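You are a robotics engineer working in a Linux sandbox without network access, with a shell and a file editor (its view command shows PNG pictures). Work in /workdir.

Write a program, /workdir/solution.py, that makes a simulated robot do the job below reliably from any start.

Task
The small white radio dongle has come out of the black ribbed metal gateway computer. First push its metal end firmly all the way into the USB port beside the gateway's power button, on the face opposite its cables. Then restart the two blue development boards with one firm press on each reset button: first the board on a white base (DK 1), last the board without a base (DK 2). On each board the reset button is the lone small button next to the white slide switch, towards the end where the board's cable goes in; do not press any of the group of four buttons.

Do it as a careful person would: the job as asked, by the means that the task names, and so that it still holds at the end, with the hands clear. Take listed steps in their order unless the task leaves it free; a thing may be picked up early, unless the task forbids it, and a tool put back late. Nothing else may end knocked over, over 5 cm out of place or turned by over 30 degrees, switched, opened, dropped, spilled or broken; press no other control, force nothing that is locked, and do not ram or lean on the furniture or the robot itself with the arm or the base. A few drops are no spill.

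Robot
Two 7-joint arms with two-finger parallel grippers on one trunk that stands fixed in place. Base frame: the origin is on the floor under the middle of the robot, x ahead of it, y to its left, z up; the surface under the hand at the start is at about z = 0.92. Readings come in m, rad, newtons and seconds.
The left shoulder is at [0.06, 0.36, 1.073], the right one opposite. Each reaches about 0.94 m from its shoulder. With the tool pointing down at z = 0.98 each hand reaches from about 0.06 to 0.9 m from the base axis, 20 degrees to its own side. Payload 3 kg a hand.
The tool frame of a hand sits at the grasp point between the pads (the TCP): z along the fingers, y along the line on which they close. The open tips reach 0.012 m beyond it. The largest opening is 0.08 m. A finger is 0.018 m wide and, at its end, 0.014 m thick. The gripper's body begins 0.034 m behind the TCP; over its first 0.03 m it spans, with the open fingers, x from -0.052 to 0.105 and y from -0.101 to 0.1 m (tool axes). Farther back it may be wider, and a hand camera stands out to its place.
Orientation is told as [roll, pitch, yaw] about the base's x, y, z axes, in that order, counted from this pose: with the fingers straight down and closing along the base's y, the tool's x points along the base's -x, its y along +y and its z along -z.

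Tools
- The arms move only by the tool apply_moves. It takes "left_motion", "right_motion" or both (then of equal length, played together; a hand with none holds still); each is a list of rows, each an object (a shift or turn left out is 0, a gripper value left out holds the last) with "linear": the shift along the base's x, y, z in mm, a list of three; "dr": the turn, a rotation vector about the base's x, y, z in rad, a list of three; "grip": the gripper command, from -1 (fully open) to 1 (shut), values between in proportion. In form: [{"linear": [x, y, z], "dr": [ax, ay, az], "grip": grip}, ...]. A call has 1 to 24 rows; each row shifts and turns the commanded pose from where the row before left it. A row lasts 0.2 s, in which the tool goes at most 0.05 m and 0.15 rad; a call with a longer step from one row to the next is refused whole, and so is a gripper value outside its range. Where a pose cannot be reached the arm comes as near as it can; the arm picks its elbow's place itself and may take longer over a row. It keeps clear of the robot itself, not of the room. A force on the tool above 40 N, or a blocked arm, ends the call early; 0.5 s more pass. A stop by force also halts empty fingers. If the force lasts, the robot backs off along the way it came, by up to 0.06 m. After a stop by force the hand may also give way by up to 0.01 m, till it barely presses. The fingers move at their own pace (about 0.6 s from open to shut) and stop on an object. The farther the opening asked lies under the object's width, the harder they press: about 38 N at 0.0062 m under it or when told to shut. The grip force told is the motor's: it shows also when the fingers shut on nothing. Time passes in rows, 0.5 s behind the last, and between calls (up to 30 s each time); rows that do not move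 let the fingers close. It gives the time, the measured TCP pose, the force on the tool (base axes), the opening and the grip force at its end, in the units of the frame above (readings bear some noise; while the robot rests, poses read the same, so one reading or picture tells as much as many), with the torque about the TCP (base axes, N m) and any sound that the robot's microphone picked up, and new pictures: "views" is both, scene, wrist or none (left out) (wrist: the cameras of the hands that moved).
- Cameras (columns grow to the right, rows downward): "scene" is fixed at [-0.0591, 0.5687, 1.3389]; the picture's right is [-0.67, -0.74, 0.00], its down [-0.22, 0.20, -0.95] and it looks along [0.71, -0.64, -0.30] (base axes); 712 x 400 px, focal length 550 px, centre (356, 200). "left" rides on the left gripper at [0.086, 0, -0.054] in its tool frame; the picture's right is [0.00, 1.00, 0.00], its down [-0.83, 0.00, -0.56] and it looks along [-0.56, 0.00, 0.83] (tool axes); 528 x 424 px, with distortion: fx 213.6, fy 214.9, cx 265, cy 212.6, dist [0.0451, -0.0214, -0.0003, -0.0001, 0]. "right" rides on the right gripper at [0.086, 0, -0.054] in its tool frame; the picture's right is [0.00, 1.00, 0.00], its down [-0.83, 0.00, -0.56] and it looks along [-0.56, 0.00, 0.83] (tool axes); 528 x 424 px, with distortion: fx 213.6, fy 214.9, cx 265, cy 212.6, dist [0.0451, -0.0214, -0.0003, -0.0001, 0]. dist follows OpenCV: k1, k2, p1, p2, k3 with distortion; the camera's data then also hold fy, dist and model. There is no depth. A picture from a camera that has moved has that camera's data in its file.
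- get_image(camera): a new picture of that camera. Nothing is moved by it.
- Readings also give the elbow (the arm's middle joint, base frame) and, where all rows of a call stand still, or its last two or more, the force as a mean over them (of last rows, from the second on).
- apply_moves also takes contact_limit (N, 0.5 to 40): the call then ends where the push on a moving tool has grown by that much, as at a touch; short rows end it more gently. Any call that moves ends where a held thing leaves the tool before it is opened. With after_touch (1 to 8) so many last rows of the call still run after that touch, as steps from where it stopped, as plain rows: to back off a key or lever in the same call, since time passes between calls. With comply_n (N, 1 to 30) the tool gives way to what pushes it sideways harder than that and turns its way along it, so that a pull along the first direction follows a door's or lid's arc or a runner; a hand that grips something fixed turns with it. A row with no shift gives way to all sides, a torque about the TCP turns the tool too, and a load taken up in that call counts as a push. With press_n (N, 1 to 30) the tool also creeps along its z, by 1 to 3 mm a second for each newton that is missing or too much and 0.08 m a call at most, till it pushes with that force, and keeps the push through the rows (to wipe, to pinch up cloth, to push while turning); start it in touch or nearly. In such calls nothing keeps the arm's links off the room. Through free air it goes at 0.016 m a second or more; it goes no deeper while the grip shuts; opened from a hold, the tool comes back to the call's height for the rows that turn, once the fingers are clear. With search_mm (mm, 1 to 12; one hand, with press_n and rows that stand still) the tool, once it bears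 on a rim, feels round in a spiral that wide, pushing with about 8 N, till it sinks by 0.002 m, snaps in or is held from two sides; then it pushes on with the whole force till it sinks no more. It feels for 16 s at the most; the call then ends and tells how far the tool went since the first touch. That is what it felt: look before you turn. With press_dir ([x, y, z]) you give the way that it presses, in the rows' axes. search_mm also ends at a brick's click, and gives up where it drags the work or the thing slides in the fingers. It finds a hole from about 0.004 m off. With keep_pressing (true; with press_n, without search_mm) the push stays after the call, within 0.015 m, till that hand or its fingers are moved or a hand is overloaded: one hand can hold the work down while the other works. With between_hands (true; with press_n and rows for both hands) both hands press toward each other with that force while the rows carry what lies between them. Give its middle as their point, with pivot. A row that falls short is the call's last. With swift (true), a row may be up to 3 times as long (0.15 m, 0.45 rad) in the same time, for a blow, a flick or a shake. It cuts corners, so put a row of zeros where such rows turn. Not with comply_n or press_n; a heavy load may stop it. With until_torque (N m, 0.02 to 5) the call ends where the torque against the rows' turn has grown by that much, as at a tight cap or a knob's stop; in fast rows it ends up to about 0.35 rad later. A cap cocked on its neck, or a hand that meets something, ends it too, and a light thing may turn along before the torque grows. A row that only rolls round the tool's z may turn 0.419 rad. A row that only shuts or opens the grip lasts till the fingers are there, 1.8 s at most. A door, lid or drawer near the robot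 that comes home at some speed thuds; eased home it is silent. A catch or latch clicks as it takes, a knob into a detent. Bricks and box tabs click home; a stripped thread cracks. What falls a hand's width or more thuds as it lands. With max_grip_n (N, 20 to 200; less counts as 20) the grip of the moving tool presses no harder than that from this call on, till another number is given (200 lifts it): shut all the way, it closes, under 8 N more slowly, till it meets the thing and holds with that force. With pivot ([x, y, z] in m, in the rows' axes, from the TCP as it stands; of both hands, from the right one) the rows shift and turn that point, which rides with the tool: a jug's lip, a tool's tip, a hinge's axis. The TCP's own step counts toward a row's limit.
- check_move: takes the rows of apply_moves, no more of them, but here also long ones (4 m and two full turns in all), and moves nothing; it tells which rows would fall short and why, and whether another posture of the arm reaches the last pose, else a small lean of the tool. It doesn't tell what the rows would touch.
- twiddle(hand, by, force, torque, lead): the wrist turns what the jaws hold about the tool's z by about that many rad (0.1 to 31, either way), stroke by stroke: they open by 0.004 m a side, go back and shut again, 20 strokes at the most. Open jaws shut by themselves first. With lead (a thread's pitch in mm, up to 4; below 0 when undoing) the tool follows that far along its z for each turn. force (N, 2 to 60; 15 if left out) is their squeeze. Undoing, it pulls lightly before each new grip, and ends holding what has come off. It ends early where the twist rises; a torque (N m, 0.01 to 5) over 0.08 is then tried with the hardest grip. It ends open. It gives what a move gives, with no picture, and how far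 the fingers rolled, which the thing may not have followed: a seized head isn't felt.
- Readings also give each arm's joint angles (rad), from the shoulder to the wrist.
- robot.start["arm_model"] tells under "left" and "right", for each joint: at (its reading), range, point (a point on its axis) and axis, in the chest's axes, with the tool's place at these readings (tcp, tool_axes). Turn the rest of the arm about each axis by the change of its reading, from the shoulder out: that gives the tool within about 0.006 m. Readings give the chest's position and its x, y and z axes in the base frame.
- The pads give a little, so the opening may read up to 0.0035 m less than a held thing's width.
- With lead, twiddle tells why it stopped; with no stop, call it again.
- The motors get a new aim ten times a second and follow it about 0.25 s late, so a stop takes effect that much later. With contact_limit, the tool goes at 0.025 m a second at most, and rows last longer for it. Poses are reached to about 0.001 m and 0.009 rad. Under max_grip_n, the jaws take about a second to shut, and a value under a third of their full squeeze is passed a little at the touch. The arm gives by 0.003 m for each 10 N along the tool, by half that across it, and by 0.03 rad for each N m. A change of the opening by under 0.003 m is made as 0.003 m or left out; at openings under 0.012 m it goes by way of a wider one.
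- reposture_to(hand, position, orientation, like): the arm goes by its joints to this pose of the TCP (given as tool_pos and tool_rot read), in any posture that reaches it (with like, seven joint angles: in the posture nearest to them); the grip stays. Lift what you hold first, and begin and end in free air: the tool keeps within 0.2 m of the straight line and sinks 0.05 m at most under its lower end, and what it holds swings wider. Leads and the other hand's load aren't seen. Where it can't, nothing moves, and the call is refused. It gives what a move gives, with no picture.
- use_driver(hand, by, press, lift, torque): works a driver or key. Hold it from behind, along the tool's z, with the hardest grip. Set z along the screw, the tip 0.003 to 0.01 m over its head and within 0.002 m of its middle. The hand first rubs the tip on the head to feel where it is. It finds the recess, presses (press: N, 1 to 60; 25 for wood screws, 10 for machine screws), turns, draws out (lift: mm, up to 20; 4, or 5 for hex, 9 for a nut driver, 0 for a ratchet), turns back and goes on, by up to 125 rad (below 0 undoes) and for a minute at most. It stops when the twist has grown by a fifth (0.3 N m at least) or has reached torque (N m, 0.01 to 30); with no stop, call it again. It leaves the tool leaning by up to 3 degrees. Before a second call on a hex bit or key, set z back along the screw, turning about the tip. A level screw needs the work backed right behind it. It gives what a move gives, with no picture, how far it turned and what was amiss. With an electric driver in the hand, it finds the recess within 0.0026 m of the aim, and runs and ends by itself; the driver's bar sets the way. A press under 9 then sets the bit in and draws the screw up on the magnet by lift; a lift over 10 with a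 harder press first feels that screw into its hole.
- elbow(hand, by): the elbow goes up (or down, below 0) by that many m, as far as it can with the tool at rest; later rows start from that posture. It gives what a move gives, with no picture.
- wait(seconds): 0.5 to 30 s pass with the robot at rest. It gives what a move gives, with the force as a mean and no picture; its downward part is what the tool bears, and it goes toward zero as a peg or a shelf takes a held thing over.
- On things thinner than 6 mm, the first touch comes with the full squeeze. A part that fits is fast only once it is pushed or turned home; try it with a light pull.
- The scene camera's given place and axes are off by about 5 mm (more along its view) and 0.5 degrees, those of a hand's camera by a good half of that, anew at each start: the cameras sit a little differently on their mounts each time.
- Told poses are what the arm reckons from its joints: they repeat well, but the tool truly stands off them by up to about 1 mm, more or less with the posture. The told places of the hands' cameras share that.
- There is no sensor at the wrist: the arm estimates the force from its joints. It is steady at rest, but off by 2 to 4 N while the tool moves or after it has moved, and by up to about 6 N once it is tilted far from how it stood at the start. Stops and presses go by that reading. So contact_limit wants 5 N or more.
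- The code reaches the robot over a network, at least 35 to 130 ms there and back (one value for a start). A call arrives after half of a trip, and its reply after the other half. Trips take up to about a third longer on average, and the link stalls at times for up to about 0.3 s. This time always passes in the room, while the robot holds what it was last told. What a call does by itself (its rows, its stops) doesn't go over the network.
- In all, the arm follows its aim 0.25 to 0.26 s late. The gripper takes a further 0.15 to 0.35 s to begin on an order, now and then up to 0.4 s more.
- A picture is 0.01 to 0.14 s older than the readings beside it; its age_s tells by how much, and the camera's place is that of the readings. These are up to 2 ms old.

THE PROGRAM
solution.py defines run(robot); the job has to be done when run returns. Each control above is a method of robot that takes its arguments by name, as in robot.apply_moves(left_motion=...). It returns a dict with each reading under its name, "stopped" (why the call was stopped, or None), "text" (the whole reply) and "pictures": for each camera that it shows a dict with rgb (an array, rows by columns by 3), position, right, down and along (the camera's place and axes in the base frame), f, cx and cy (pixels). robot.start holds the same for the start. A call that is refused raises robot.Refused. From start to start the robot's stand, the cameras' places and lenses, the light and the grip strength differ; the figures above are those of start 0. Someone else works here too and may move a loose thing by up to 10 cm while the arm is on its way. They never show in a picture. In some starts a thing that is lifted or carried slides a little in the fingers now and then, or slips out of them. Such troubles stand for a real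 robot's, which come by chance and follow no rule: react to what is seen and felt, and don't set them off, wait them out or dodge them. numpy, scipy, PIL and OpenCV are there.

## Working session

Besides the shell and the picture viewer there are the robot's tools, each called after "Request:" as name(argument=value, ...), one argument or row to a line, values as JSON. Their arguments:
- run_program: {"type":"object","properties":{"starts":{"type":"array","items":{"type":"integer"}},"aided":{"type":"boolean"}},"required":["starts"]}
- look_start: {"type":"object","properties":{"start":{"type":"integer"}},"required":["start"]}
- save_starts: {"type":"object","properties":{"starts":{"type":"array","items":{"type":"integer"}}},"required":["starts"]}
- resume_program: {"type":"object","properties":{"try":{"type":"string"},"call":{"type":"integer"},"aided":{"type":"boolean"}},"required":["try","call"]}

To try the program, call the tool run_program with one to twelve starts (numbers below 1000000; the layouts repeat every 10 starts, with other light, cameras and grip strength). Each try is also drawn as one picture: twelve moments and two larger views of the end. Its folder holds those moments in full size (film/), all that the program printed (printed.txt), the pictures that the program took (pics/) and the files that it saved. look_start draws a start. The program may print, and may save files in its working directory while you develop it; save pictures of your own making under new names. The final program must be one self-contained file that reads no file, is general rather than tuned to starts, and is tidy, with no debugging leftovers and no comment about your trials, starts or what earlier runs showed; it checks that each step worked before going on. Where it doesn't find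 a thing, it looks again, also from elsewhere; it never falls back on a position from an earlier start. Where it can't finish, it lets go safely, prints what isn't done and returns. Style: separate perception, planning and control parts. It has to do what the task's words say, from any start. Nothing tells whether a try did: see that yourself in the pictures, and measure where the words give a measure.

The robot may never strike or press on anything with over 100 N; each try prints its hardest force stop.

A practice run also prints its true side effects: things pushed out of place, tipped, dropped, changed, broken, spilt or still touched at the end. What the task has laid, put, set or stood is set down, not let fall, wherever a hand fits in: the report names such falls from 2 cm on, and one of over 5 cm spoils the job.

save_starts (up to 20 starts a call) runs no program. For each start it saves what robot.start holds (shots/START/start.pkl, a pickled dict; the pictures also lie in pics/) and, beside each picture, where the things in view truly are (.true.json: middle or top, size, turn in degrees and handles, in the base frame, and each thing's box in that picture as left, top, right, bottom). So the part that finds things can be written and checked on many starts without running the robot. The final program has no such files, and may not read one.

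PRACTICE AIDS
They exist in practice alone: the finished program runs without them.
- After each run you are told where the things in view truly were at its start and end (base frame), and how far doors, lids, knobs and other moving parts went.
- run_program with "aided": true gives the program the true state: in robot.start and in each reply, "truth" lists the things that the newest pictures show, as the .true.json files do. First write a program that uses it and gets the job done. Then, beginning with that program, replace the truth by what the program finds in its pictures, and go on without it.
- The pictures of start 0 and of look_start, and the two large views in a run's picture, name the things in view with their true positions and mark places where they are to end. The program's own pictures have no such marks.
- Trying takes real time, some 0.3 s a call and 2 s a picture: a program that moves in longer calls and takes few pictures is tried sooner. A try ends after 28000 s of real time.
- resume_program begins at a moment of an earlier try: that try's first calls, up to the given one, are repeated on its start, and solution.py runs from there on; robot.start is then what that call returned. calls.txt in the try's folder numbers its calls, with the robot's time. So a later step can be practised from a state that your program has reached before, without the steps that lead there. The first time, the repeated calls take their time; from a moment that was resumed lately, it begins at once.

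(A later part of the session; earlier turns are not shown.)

View /workdir/m_scene0.png

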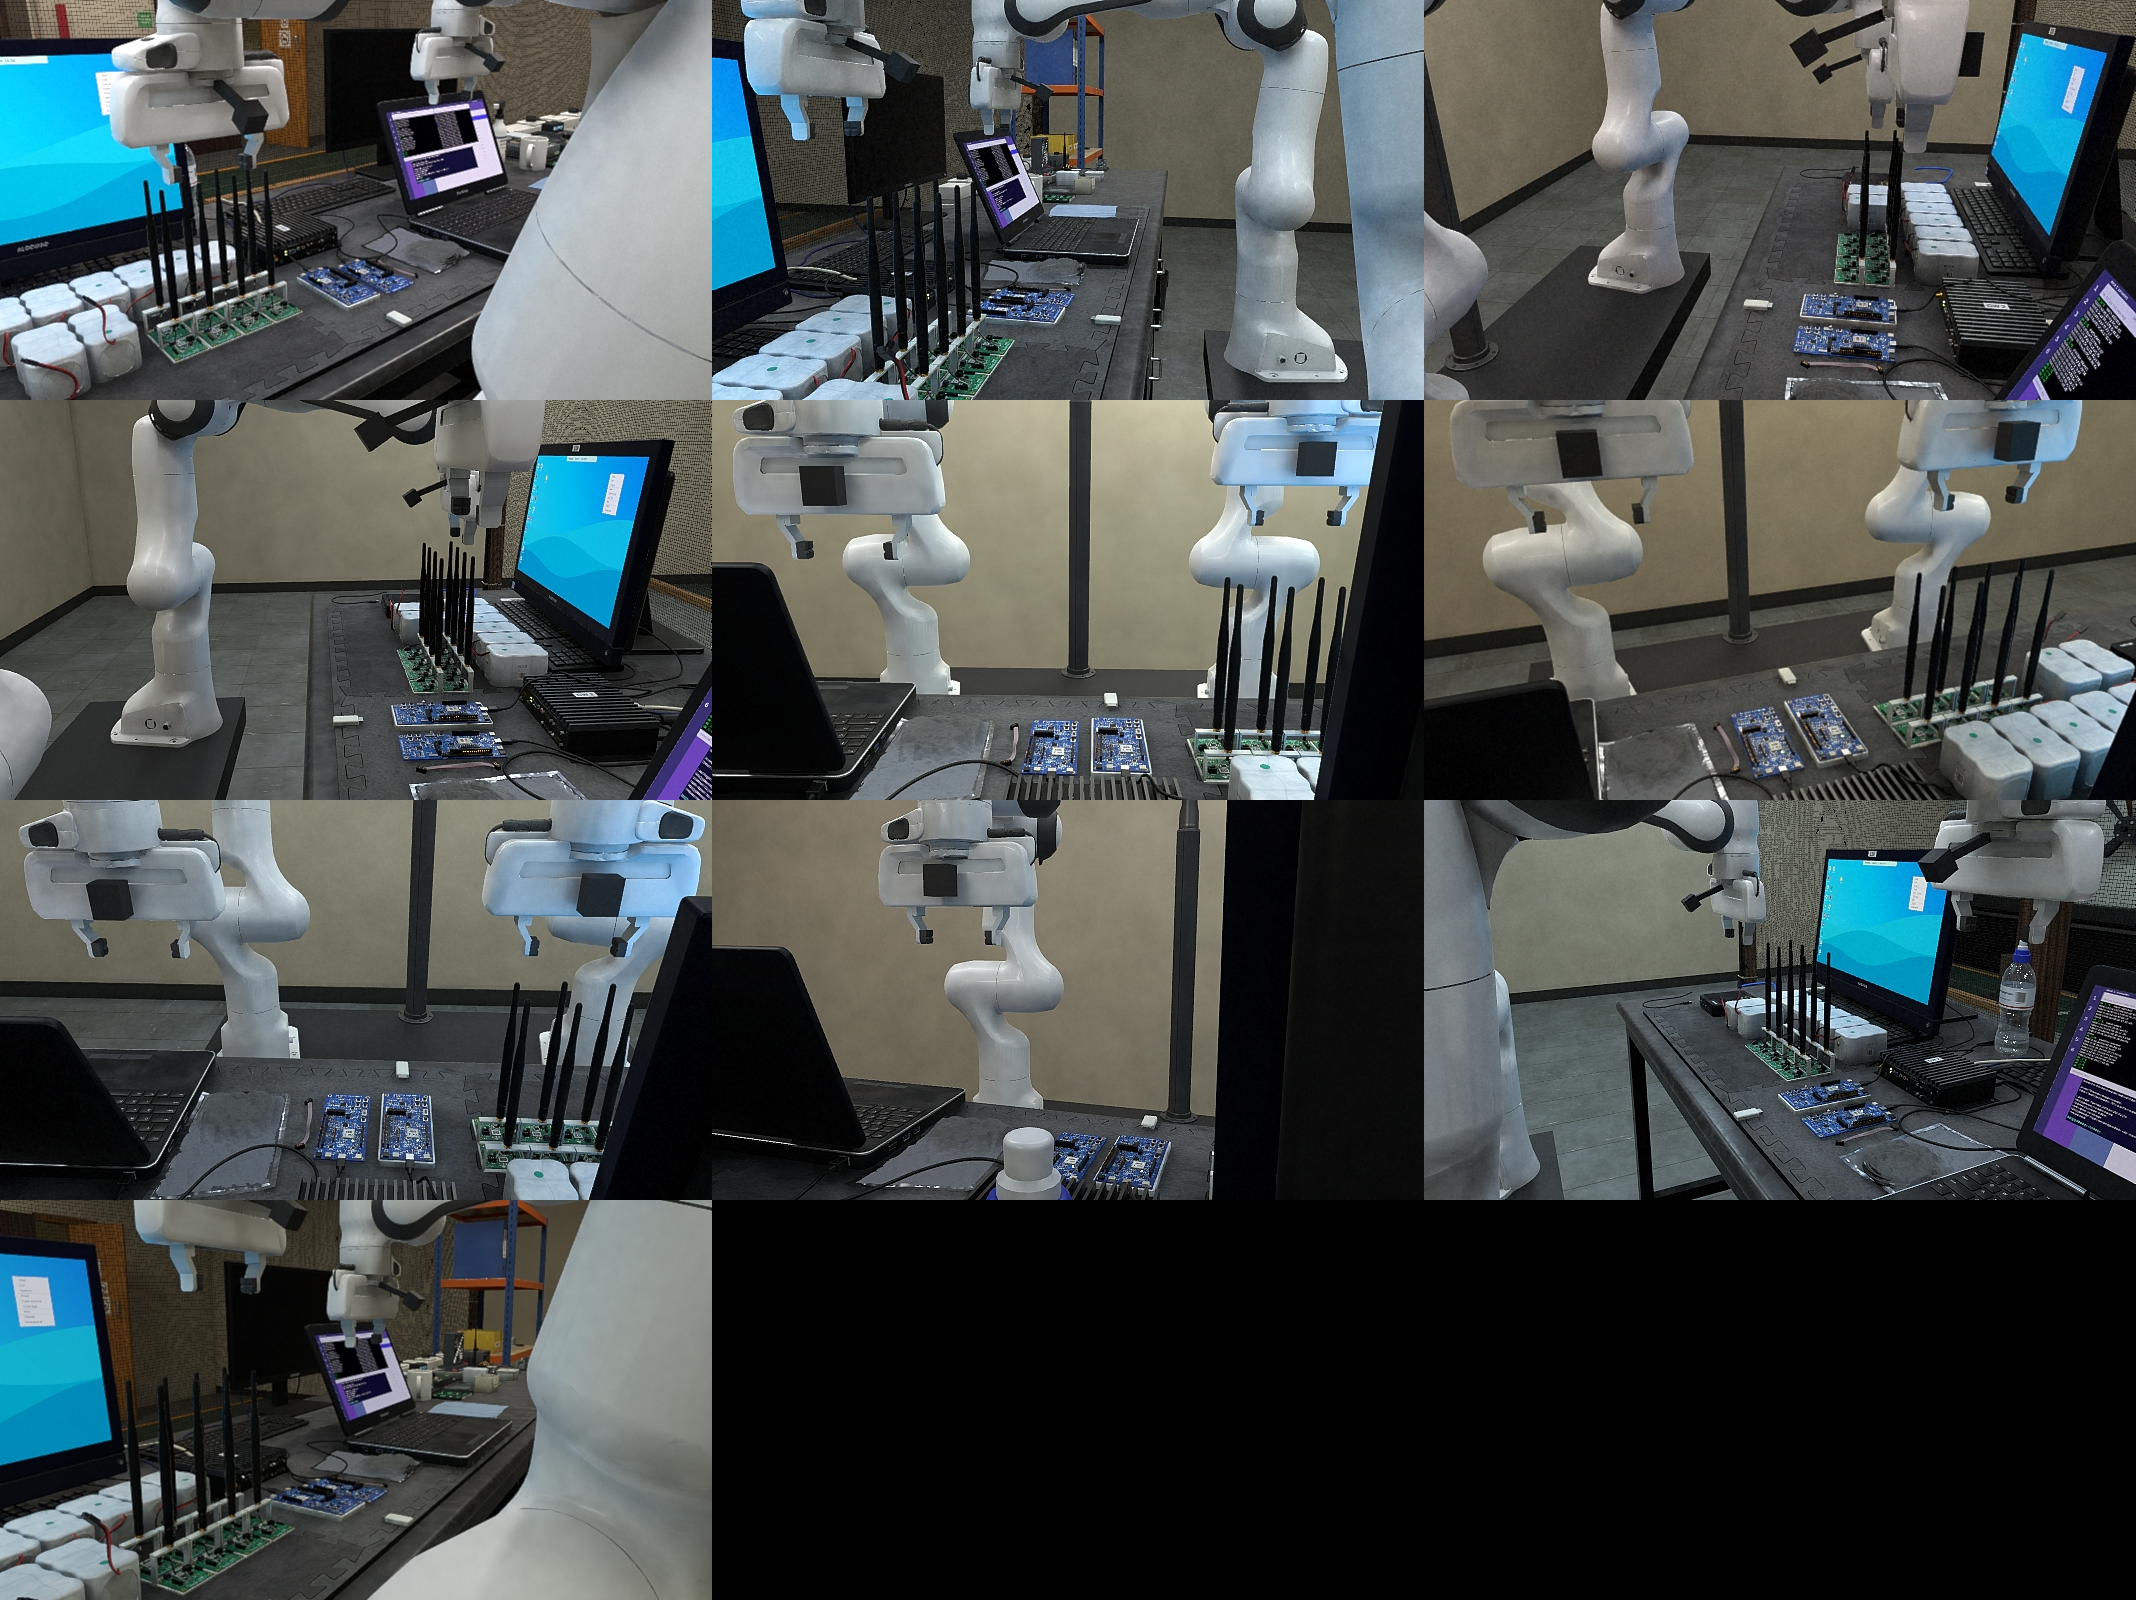

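View /workdir/m_right0.png

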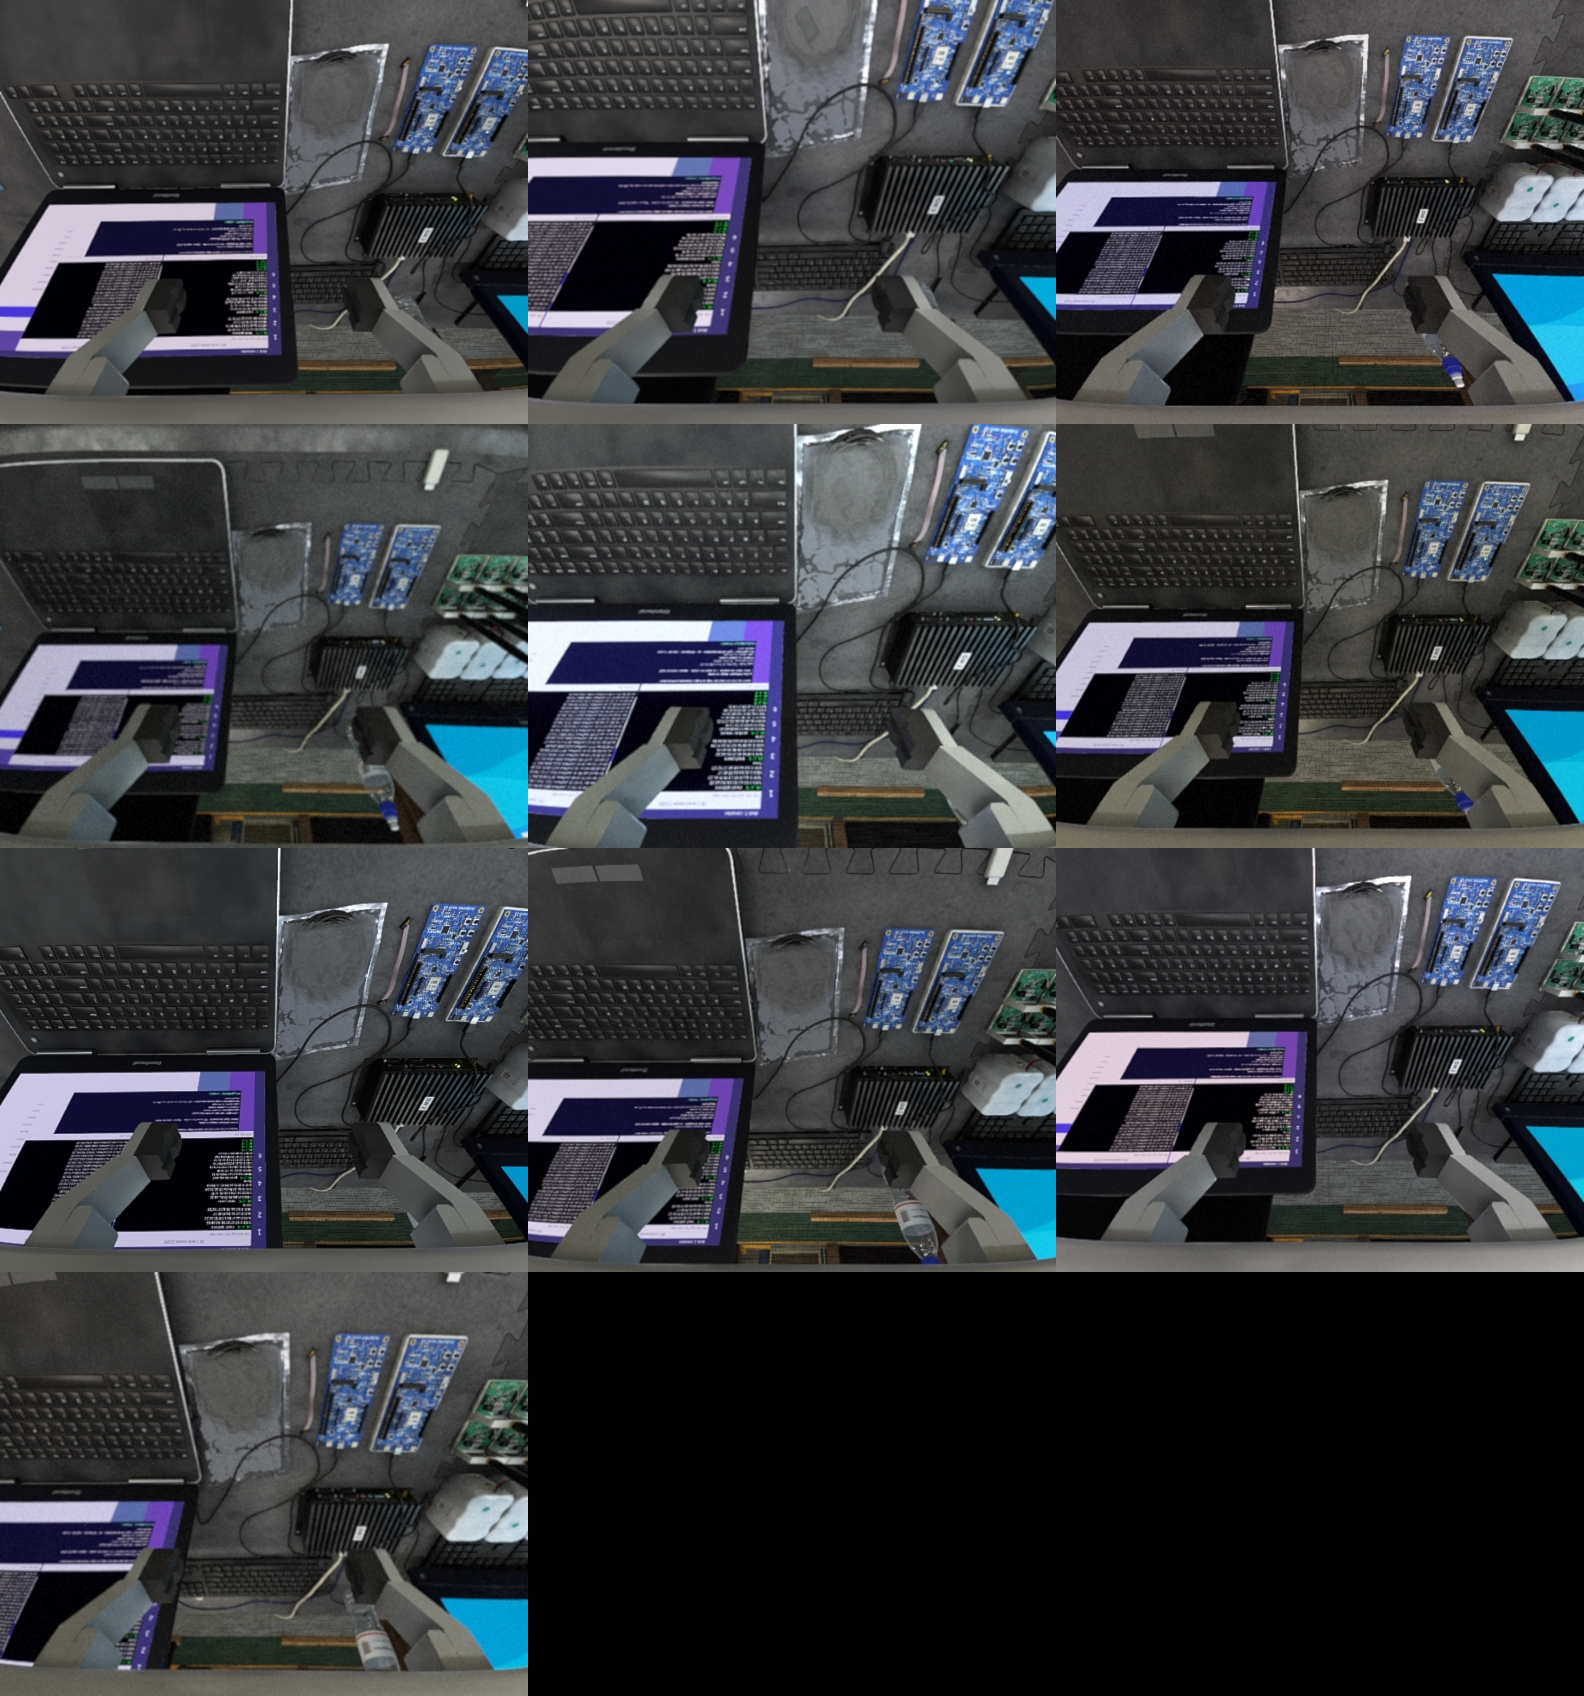

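View /workdir/m_left0.png

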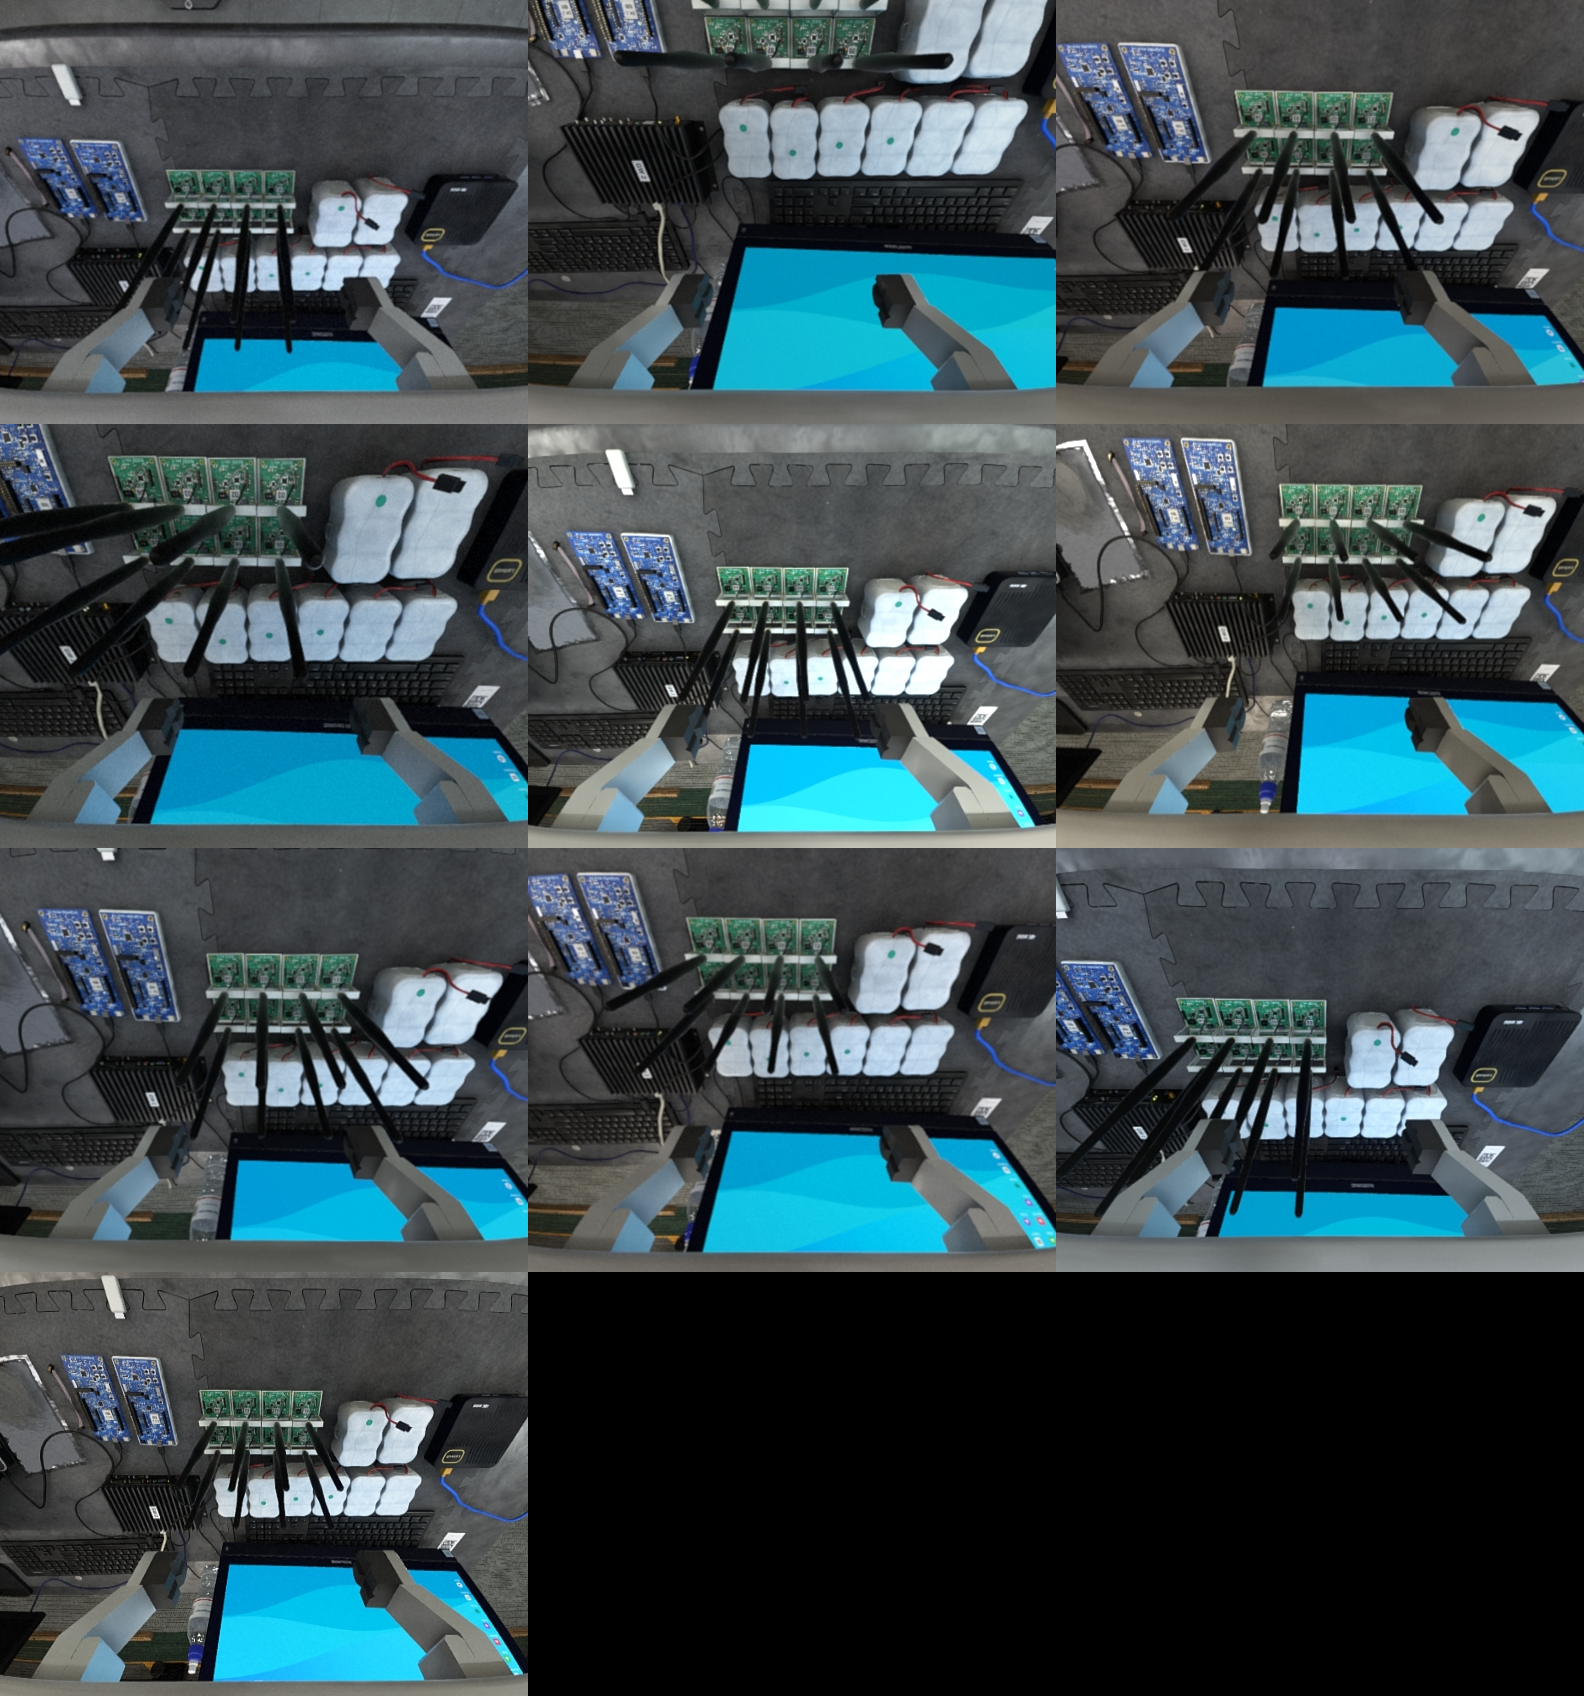

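```bash
mkdir -p /workdir/dev; cd /workdir; cat > dev/lib.py <<'EOF'
import numpy as np, pickle, time
from scipy.spatial.transform import Rotation as Rot
R0=np.diag([-1.,1.,-1.])
def rpy(r,p,y): return Rot.from_euler('xyz',[r,p,y]).as_matrix()@R0
class Arm:
    def __init__(s,robot,hand):
        s.r=robot; s.h=hand; s.last=robot.start; s.n=0; s.log=[]
    @property
    def p(s): return np.array(s.last[s.h+'_tool_pos'])
    @property
    def R(s): return rpy(*s.last[s.h+'_tool_rot'])
    def call(s,rows,**k):
        s.last=s.r.apply_moves(**{s.h+'_motion':rows},**k)
        l=s.last
        print('t',l['time_s'],'p',l[s.h+'_tool_pos'],'rot',l[s.h+'_tool_rot'],'F',l[s.h+'_ft_force'],'T',l[s.h+'_ft_torque'],'w',l[s.h+'_gripper_width'],l[s.h+'_grip_force'],'stop',l['stopped'])
        return s.last
    def go(s,p,R=None,grip=None,step=0.03,**k):
        R=s.R if R is None else R
        d=np.array(p)-s.p; rv=Rot.from_matrix(R@s.R.T).as_rotvec()
        n=max(1,int(np.ceil(max(np.linalg.norm(d)/step,np.linalg.norm(rv)/0.12))))
        row={'linear':list(d/n*1000),'dr':list(rv/n)}
        if grip is not None: row['grip']=grip
        while n>0:
            s.call([row]*min(n,24),**k); n-=24
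            if s.last['stopped']: break
        return s.last
    def grip(s,g,**k): return s.call([{'grip':g}],**k)
    def snap(s,name,cam=None):
        o=s.r.get_image(camera=cam or s.h)
        d={k:v for k,v in o.items()}
        d['pose']=(s.p,s.R)
        pickle.dump(d,open(name+'.pkl','wb'))
        return o
EOF
cat dev/lib.py > solution.py; cat >> solution.py <<'EOF'
def run(robot):
    a=Arm(robot,'right')
    a.go([0.52,-0.05,1.2],rpy(0,0,0))
    print(a.last['text']); print(a.last.keys())
    o=a.snap('a0'); print(o['text'], o.keys())
    a.go([0.56,0.0,1.08]); a.snap('a1')
    a.go([0.60,0.0,1.0]); a.snap('a2')
    a.go([0.64,0.03,0.98]); a.snap('a3')
    a.go([0.64,-0.03,0.98]); a.snap('a4')
    a.go([0.66,0.04,0.99],rpy(0,-0.3,0)); a.snap('a5')
    a.go([0.68,0.04,0.965],rpy(0,-0.3,0)); a.snap('a6');a.snap('s6','scene')
    a.go([0.60,0.03,1.0],rpy(0,0,0))
    a.go([0.45,0.05,1.0]); a.snap('a7')
    a.grip(1); a.snap('a8')
    a.go([0.45,0.05,0.96]); a.snap('a9'); a.snap('s9','scene')
EOF
```

```text
(no output)
```

Request:
run_program(
  starts=[0],
  aided=true,
)

```text
start 0: the program ran to its end; ended at 15 s after 23 calls; force stops 0; side effects: none; picture: runs/002_start0/film.png
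truly, at the start (base frame, m): radio dongle middle [0.431, 0.05, 0.924], turned -90.0 degrees; gateway front port middle [0.712, 0.044, 0.944], turned -90.0 degrees; antenna middle [0.593, 0.27, 1.052], turned -90.0 degrees; antenna middle [0.593, 0.321, 1.052], turned -90.0 degrees; antenna middle [0.592, 0.218, 1.053], turned -90.0 degrees; antenna middle [0.643, 0.269, 1.052], turned -90.0 degrees; antenna middle [0.644, 0.321, 1.053], turned -90.0 degrees; pack 02 battery plug middle [0.572, 0.428, 1.032], turned -179.0 degrees; antenna middle [0.592, 0.167, 1.052], turned -90.0 degrees; antenna middle [0.643, 0.218, 1.052], turned -90.0 degrees; battery lead middle [0.564, 0.418, 0.997]; antenna middle [0.642, 0.166, 1.053], turned -90.0 degrees; laptop lid middle [0.736, -0.425, 1.07], turned to 113.5 degrees (shut 0.0, open 135.0); laptop escape key middle [0.636, -0.255, 0.948], slid to -0.0 (shut 0.0, open 0.002); sensor node middle [0.573, 0.27, 0.94], turned -90.0 degrees; sensor node middle [0.574, 0.321, 0.94], turned -90.0 degrees
truly, at the end (base frame, m): radio dongle middle [0.431, 0.05, 0.924], turned -90.0 degrees; right board send button middle [0.517, -0.003, 0.927], slid to -0.0 (shut 0.0, open 0.001); right board second button middle [0.516, -0.013, 0.927], slid to -0.0 (shut 0.0, open 0.001); right board third button middle [0.529, -0.003, 0.927], slid to -0.0 (shut 0.0, open 0.001); right board fourth button middle [0.528, -0.013, 0.927], slid to -0.0 (shut 0.0, open 0.001); development board middle [0.572, 0.052, 0.929], turned -91.0 degrees; development board middle [0.568, -0.03, 0.926], turned -91.0 degrees; ribbon cable connector middle [0.518, -0.084, 0.923], turned -35.0 degrees; sensor node middle [0.572, 0.167, 0.94], turned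 -90.0 degrees; ribbon cable middle [0.566, -0.078, 0.922]; antenna middle [0.593, 0.27, 1.052], turned -90.0 degrees; antenna middle [0.593, 0.321, 1.052], turned -90.0 degrees; antenna middle [0.592, 0.218, 1.053], turned -90.0 degrees; antenna middle [0.592, 0.167, 1.052], turned -90.0 degrees; board plug middle [0.654, 0.054, 0.932], turned 89.0 degrees; antenna middle [0.643, 0.269, 1.052], turned -90.0 degrees
truly, parts that move: laptop lid turns from 0 (shut) to 135 (open) degrees: 113.5 at the start, 113.5 to 113.5 on the way, 113.5 at the end; laptop escape key slides from 0 (shut) to 2 (open) mm: -0 at the start, -0 to -0 on the way, -0 at the end; left board send button slides from 0 (shut) to 1 (open) mm: -0 at the start, -0 to -0 on the way, -0 at the end; gateway power button slides from 0 (shut) to 2 (open) mm: -0 at the start, -0 to -0 on the way, -0 at the end; left board reset button slides from 0 (shut) to 1 (open) mm: -0 at the start, -0 to -0 on the way, -0 at the end; right board reset button slides from 0 (shut) to 1 (open) mm: -0 at the start, -0 to -0 on the way, -0 at the end; right board switch slides from 0 (shut) to 5 (open) mm: 5 at the start, 5 to 5 on the way, 5 at the end; right board third button slides from 0 (shut) to 1 (open) mm: -0 at the start, -0 to -0 on the way, -0 at the end
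s: [0.5016, 0.295, 1.1871]
left_tool_rot: [0.0, 0.0, 0.0]
left_ft_force: [-1.4, -0.6, 0.4]
left_ft_torque: [-0.03, -0.12, 0.01]
left_gripper_width: 0.0799
left_grip_force: 0.1
left_joint angles: [0.047, -0.363, 0.084, 2.152, 0.031, 1.351, 0.119]
left_elbow: [0.0251, 0.3549, 1.3978]
right_tool_pos: [0.5201, -0.0503, 1.1989]
right_tool_rot: [-0.004, 0.0, 0.0]
right_ft_force: [-1.0, -0.3, -0.3]
right_ft_torque: [-0.1, -0.14, 0.12]
right_gripper_width: 0.0799
right_grip_force: 0.1
right_joint angles: [0.304, -0.026, 0.286, 1.77, 0.003, 1.4, 0.59]
right_elbow: [0.121, -0.317, 1.3911]
right joints allow a turn about the tool's z of: [1.396, -4.189]
chest position: [-0.0002, -0.0003, 1.0729]
chest axes: [[1.0, 0.0, 0.0], [0.0, 1.0, 0.0002], [0.0, -0.0002, 1.0]]
dict_keys(['stopped', 'text', 'time_s', 'left_tool_pos', 'left_tool_rot', 'left_ft_force', 'left_ft_torque', 'left_gripper_width', 'left_grip_force', 'left_joint angles', 'left_elbow', 'right_tool_pos', 'right_tool_rot', 'right_ft_force', 'right_ft_torque', 'right_gripper_width', 'right_grip_force', 'right_joint angles', 'right_elbow', "right joints allow a turn about the tool's z of", 'chest position', 'chest axes', 'truth', 'pictures'])
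taken dict_keys(['stopped', 'text', 'taken', 'truth', 'pictures'])
t 3.8 p [0.5594, 0.0012, 1.0813] rot [-0.002, -0.002, 0.002] F [1.4, 1.0, 0.5] T [-0.16, 0.08, 0.1] w 0.0799 0.0 stop None
t 5.2 p [0.6003, -0.0006, 0.9995] rot [0.0, 0.0, 0.002] F [1.4, 0.4, -0.5] T [0.04, 0.14, 0.16] w 0.0799 0.1 stop None
t 6.3 p [0.6404, 0.0296, 0.9795] rot [-0.002, 0.002, 0.002] F [-0.4, -1.1, 0.5] T [-0.09, -0.15, 0.03] w 0.0799 0.1 stop None
t 7.3 p [0.6397, -0.0294, 0.9806] rot [0.002, -0.002, 0.002] F [0.1, 0.4, -0.3] T [-0.18, 0.2, 0.26] w 0.0799 0.1 stop None
t 8.6 p [0.6604, 0.0387, 0.9899] rot [-0.002, -0.3, -0.005] F [-1.5, 0.3, 0.8] T [-0.14, -0.14, -0.09] w 0.0799 0.1 stop None
t 9.6 p [0.6798, 0.0415, 0.9649] rot [-0.002, -0.3, 0.007] F [-0.2, 0.9, 0.2] T [-0.22, -0.15, -0.03] w 0.0799 0.0 stop None
t 11.1 p [0.5993, 0.0296, 1.0] rot [0.003, 0.0, -0.002] F [0.1, -0.4, -0.8] T [0.01, -0.09, 0.1] w 0.0799 0.1 stop None
t 12.8 p [0.4506, 0.05, 0.9996] rot [0.003, -0.002, -0.003] F [2.3, -1.1, 0.6] T [0.12, 0.14, 0.12] w 0.0799 0.0 stop None
t 14.3 p [0.4506, 0.05, 0.9997] rot [0.003, 0.0, -0.003] F [2.1, -1.1, 1.0] T [0.12, 0.11, 0.15] w 0.0 27.4 stop None
t 15.3 p [0.4494, 0.0498, 0.9603] rot [0.003, 0.0, -0.002] F [1.8, 1.0, 0.2] T [-0.11, 0.19, -0.12] w 0.0 27.6 stop None
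```

```bash
cd /workdir; ls runs/002_start0 runs/002_start0/*/; cat runs/002_start0/calls.txt | head; cat > dev/mont.py <<'EOF'
import sys,pickle,cv2,numpy as np
out=sys.argv[1]; sc=float(sys.argv[2]); nc=int(sys.argv[3])
ims=[]
for f in sys.argv[4:]:
    if f.endswith('.pkl'):
        d=pickle.load(open(f,'rb')); im=list(d['pictures'].values())[0]['rgb'][...,::-1]
    else: im=cv2.imread(f)
    im=cv2.resize(np.ascontiguousarray(im),None,fx=sc,fy=sc,interpolation=cv2.INTER_CUBIC if sc>1 else cv2.INTER_AREA)
    cv2.putText(im,'/'.join(f.split('/')[1:])[-40:],(5,18),0,0.55,(0,255,255),1)
    ims.append(im)
H=max(i.shape[0] for i in ims);W=max(i.shape[1] for i in ims)
ims=[cv2.copyMakeBorder(i,0,H-i.shape[0],0,W-i.shape[1],0) for i in ims]
while len(ims)%nc: ims.append(ims[0]*0)
cv2.imwrite(out,np.vstack([np.hstack(ims[r:r+nc]) for r in range(0,len(ims),nc)]))
EOF
R=runs/002_start0; python3 dev/mont.py v1.png 2 2 $R/a{1,2,3,4}.pkl; python3 dev/mont.py v2.png 2 2 $R/a{5,6,8,9}.pkl; python3 -c "
import pickle,glob
seen={}
for f in sorted(glob.glob('$R/*.pkl')):
    d=pickle.load(open(f,'rb'))
    t=d['truth']
    for th in (t['things'] if isinstance(t,dict) else t):
        seen[(th['name'],tuple(th['centre']))]=th
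for k in sorted(seen): print({a:b for a,b in seen[k].items() if a!='box'})
"
```

```text
runs/002_start0:
a0.pkl
a1.pkl
a2.pkl
a3.pkl
a4.pkl
a5.pkl
a6.pkl
a7.pkl
a8.pkl
a9.pkl
calls.txt
film
film.png
pics
printed.txt
s6.pkl
s9.pkl
solution.py

runs/002_start0/film/:
00_0s.png
01_0s.png
02_5s.png
03_5s.png
04_10s.png
05_10s.png
06_15s.png
07_15s.png
08_15s.png
09_15s.png
10_15s.png
11_15s.png

runs/002_start0/pics/:
000_left.json
000_left.png
000_right.json
000_right.png
000_scene.json
000_scene.png
002_right.json
002_right.png
004_right.json
004_right.png
007_right.json
007_right.png
009_right.json
009_right.png
011_right.json
011_right.png
013_right.json
013_right.png
015_right.json
015_right.png
016_scene.json
016_scene.png
019_right.json
019_right.png
021_right.json
021_right.png
024_right.json
024_right.png
025_scene.json
025_scene.png
1 2.2 s apply_moves
2 2.2 s get_image
3 3.8 s apply_moves
4 3.9 s get_image
5 5.2 s apply_moves
6 5.3 s get_image
7 6.3 s apply_moves
8 6.3 s get_image
9 7.3 s apply_moves
10 7.4 s get_image
{'name': 'antenna', 'centre': [0.592, 0.167, 1.052], 'size': [0.012, 0.012, 0.182], 'yaw': -90.0, 'tilt': 0, 'foot_top_z': [0.961, 1.143]}
{'name': 'antenna', 'centre': [0.592, 0.218, 1.053], 'size': [0.012, 0.012, 0.184], 'yaw': -90.0, 'tilt': 0, 'foot_top_z': [0.961, 1.145]}
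{'name': 'antenna', 'centre': [0.593, 0.27, 1.052], 'size': [0.012, 0.012, 0.183], 'yaw': -90.0, 'tilt': 0, 'foot_top_z': [0.961, 1.143]}
{'name': 'antenna', 'centre': [0.593, 0.321, 1.052], 'size': [0.012, 0.012, 0.182], 'yaw': -90.0, 'tilt': 0, 'foot_top_z': [0.961, 1.143]}
{'name': 'antenna', 'centre': [0.642, 0.166, 1.053], 'size': [0.012, 0.012, 0.184], 'yaw': -90.0, 'tilt': 0, 'foot_top_z': [0.961, 1.145]}
{'name': 'antenna', 'centre': [0.643, 0.218, 1.052], 'size': [0.012, 0.012, 0.182], 'yaw': -90.0, 'tilt': 0, 'foot_top_z': [0.961, 1.143]}
{'name': 'antenna', 'centre': [0.643, 0.269, 1.052], 'size': [0.012, 0.012, 0.183], 'yaw': -90.0, 'tilt': 0, 'foot_top_z': [0.961, 1.143]}
{'name': 'antenna', 'centre': [0.644, 0.321, 1.053], 'size': [0.012, 0.012, 0.185], 'yaw': -90.0, 'tilt': 0, 'foot_top_z': [0.961, 1.145]}
{'name': 'battery lead', 'centre': [0.564, 0.418, 0.997], 'corners': [[0.57, 0.424, 1.027], [0.558, 0.421, 0.982], [0.561, 0.411, 0.973], [0.567, 0.409, 0.974]], 'top_z': 1.027}
{'name': 'battery pack', 'centre': [0.732, 0.185, 0.949], 'size': [0.063, 0.096, 0.058], 'yaw': -90.0, 'tilt': 0, 'foot_top_z': [0.92, 0.978]}
{'name': 'board cable', 'centre': [0.776, 0.081, 0.954], 'corners': [[0.89, 0.057, 0.948], [0.723, 0.139, 0.922], [0.666, 0.054, 0.932], [0.887, 0.041, 0.96]], 'top_z': 0.971}
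{'name': 'board plug', 'centre': [0.648, -0.028, 0.925], 'size': [0.01, 0.006, 0.022], 'yaw': 89.0, 'tilt': 90, 'foot_top_z': [0.922, 0.929]}
{'name': 'board plug', 'centre': [0.654, 0.054, 0.932], 'size': [0.01, 0.006, 0.022], 'yaw': 89.0, 'tilt': 90, 'foot_top_z': [0.929, 0.936]}
{'name': 'development board', 'centre': [0.568, -0.03, 0.926], 'size': [0.064, 0.136, 0.011], 'yaw': -91.0, 'tilt': 0, 'foot_top_z': [0.92, 0.931]}
{'name': 'development board', 'centre': [0.572, 0.052, 0.929], 'size': [0.068, 0.141, 0.018], 'yaw': -91.0, 'tilt': 0, 'foot_top_z': [0.92, 0.938]}
{'name': 'gateway computer', 'centre': [0.768, 0.016, 0.943], 'size': [0.191, 0.13, 0.047], 'yaw': -90.0, 'tilt': 0, 'foot_top_z': [0.92, 0.967]}
{'name': 'gateway front port', 'centre': [0.712, 0.044, 0.944], 'size': [0.014, 0.006, 0.002], 'yaw': -90.0, 'tilt': 90, 'foot_top_z': [0.941, 0.947]}
{'name': 'gateway power button', 'centre': [0.711, 0.07, 0.932], 'handles': [[0.71, 0.07, 0.932]], 'moves': 'slides', 'axis': [1.0, 0.0, 0.0], 'now': -0.0, 'shut_open': [0.0, 0.002]}
{'name': 'left board fourth button', 'centre': [0.532, 0.069, 0.934], 'handles': [[0.532, 0.069, 0.935]], 'moves': 'slides', 'axis': [0.0, 0.0, -1.0], 'now': -0.0, 'shut_open': [0.0, 0.001]}
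{'name': 'left board reset button', 'centre': [0.565, 0.078, 0.934], 'handles': [[0.565, 0.078, 0.935]], 'moves': 'slides', 'axis': [0.0, 0.0, -1.0], 'now': -0.0, 'shut_open': [0.0, 0.001]}
{'name': 'left board send button', 'centre': [0.521, 0.079, 0.934], 'handles': [[0.521, 0.079, 0.935]], 'moves': 'slides', 'axis': [0.0, 0.0, -1.0], 'now': -0.0, 'shut_open': [0.0, 0.001]}
{'name': 'left board switch', 'centre': [0.551, 0.079, 0.936], 'handles': [[0.551, 0.079, 0.937]], 'moves': 'slides', 'axis': [1.0, -0.03, 0.0], 'now': 0.005, 'shut_open': [0.0, 0.005]}
{'name': 'left board third button', 'centre': [0.533, 0.079, 0.934], 'handles': [[0.533, 0.079, 0.935]], 'moves': 'slides', 'axis': [0.0, 0.0, -1.0], 'now': -0.0, 'shut_open': [0.0, 0.001]}
{'name': 'pack 02 battery plug', 'centre': [0.572, 0.428, 1.032], 'size': [0.008, 0.006, 0.013], 'yaw': -179.0, 'tilt': 137, 'foot_top_z': [1.024, 1.039]}
{'name': 'radio dongle', 'centre': [0.431, 0.05, 0.924], 'size': [0.019, 0.009, 0.038], 'yaw': -90.0, 'tilt': 90, 'foot_top_z': [0.92, 0.929]}
{'name': 'ribbon cable', 'centre': [0.566, -0.078, 0.922], 'corners': [[0.612, -0.082, 0.922], [0.612, -0.082, 0.922], [0.52, -0.082, 0.922], [0.52, -0.082, 0.922]], 'top_z': 0.923}
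{'name': 'ribbon cable connector', 'centre': [0.518, -0.084, 0.923], 'size': [0.012, 0.005, 0.006], 'yaw': -35.0, 'tilt': 1, 'foot_top_z': [0.92, 0.926]}
{'name': 'ribbon cable connector', 'centre': [0.614, -0.082, 0.923], 'size': [0.012, 0.005, 0.006], 'yaw': -65.0, 'tilt': 0, 'foot_top_z': [0.92, 0.926]}
{'name': 'right board fourth button', 'centre': [0.528, -0.013, 0.927], 'handles': [[0.528, -0.013, 0.928]], 'moves': 'slides', 'axis': [0.0, 0.0, -1.0], 'now': -0.0, 'shut_open': [0.0, 0.001]}
{'name': 'right board reset button', 'centre': [0.561, -0.004, 0.927], 'handles': [[0.561, -0.004, 0.928]], 'moves': 'slides', 'axis': [0.0, 0.0, -1.0], 'now': -0.0, 'shut_open': [0.0, 0.001]}
{'name': 'right board second button', 'centre': [0.516, -0.013, 0.927], 'handles': [[0.516, -0.013, 0.928]], 'moves': 'slides', 'axis': [0.0, 0.0, -1.0], 'now': -0.0, 'shut_open': [0.0, 0.001]}
{'name': 'right board send button', 'centre': [0.517, -0.003, 0.927], 'handles': [[0.517, -0.003, 0.928]], 'moves': 'slides', 'axis': [0.0, 0.0, -1.0], 'now': -0.0, 'shut_open': [0.0, 0.001]}
{'name': 'right board switch', 'centre': [0.547, -0.003, 0.929], 'handles': [[0.547, -0.003, 0.93]], 'moves': 'slides', 'axis': [1.0, -0.03, 0.0], 'now': 0.005, 'shut_open': [0.0, 0.005]}
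{'name': 'right board third button', 'centre': [0.529, -0.003, 0.927], 'handles': [[0.529, -0.003, 0.928]], 'moves': 'slides', 'axis': [0.0, 0.0, -1.0], 'now': -0.0, 'shut_open': [0.0, 0.001]}
{'name': 'sensor node', 'centre': [0.572, 0.167, 0.94], 'size': [0.05, 0.049, 0.04], 'yaw': -90.0, 'tilt': 0, 'foot_top_z': [0.92, 0.96]}
{'name': 'sensor node', 'centre': [0.573, 0.218, 0.94], 'size': [0.05, 0.049, 0.04], 'yaw': -90.0, 'tilt': 0, 'foot_top_z': [0.92, 0.96]}
{'name': 'sensor node', 'centre': [0.573, 0.27, 0.94], 'size': [0.05, 0.049, 0.04], 'yaw': -90.0, 'tilt': 0, 'foot_top_z': [0.92, 0.96]}
{'name': 'sensor node', 'centre': [0.574, 0.321, 0.94], 'size': [0.05, 0.049, 0.04], 'yaw': -90.0, 'tilt': 0, 'foot_top_z': [0.92, 0.96]}
{'name': 'sensor node', 'centre': [0.623, 0.166, 0.94], 'size': [0.05, 0.049, 0.04], 'yaw': -90.0, 'tilt': 0, 'foot_top_z': [0.92, 0.96]}
```

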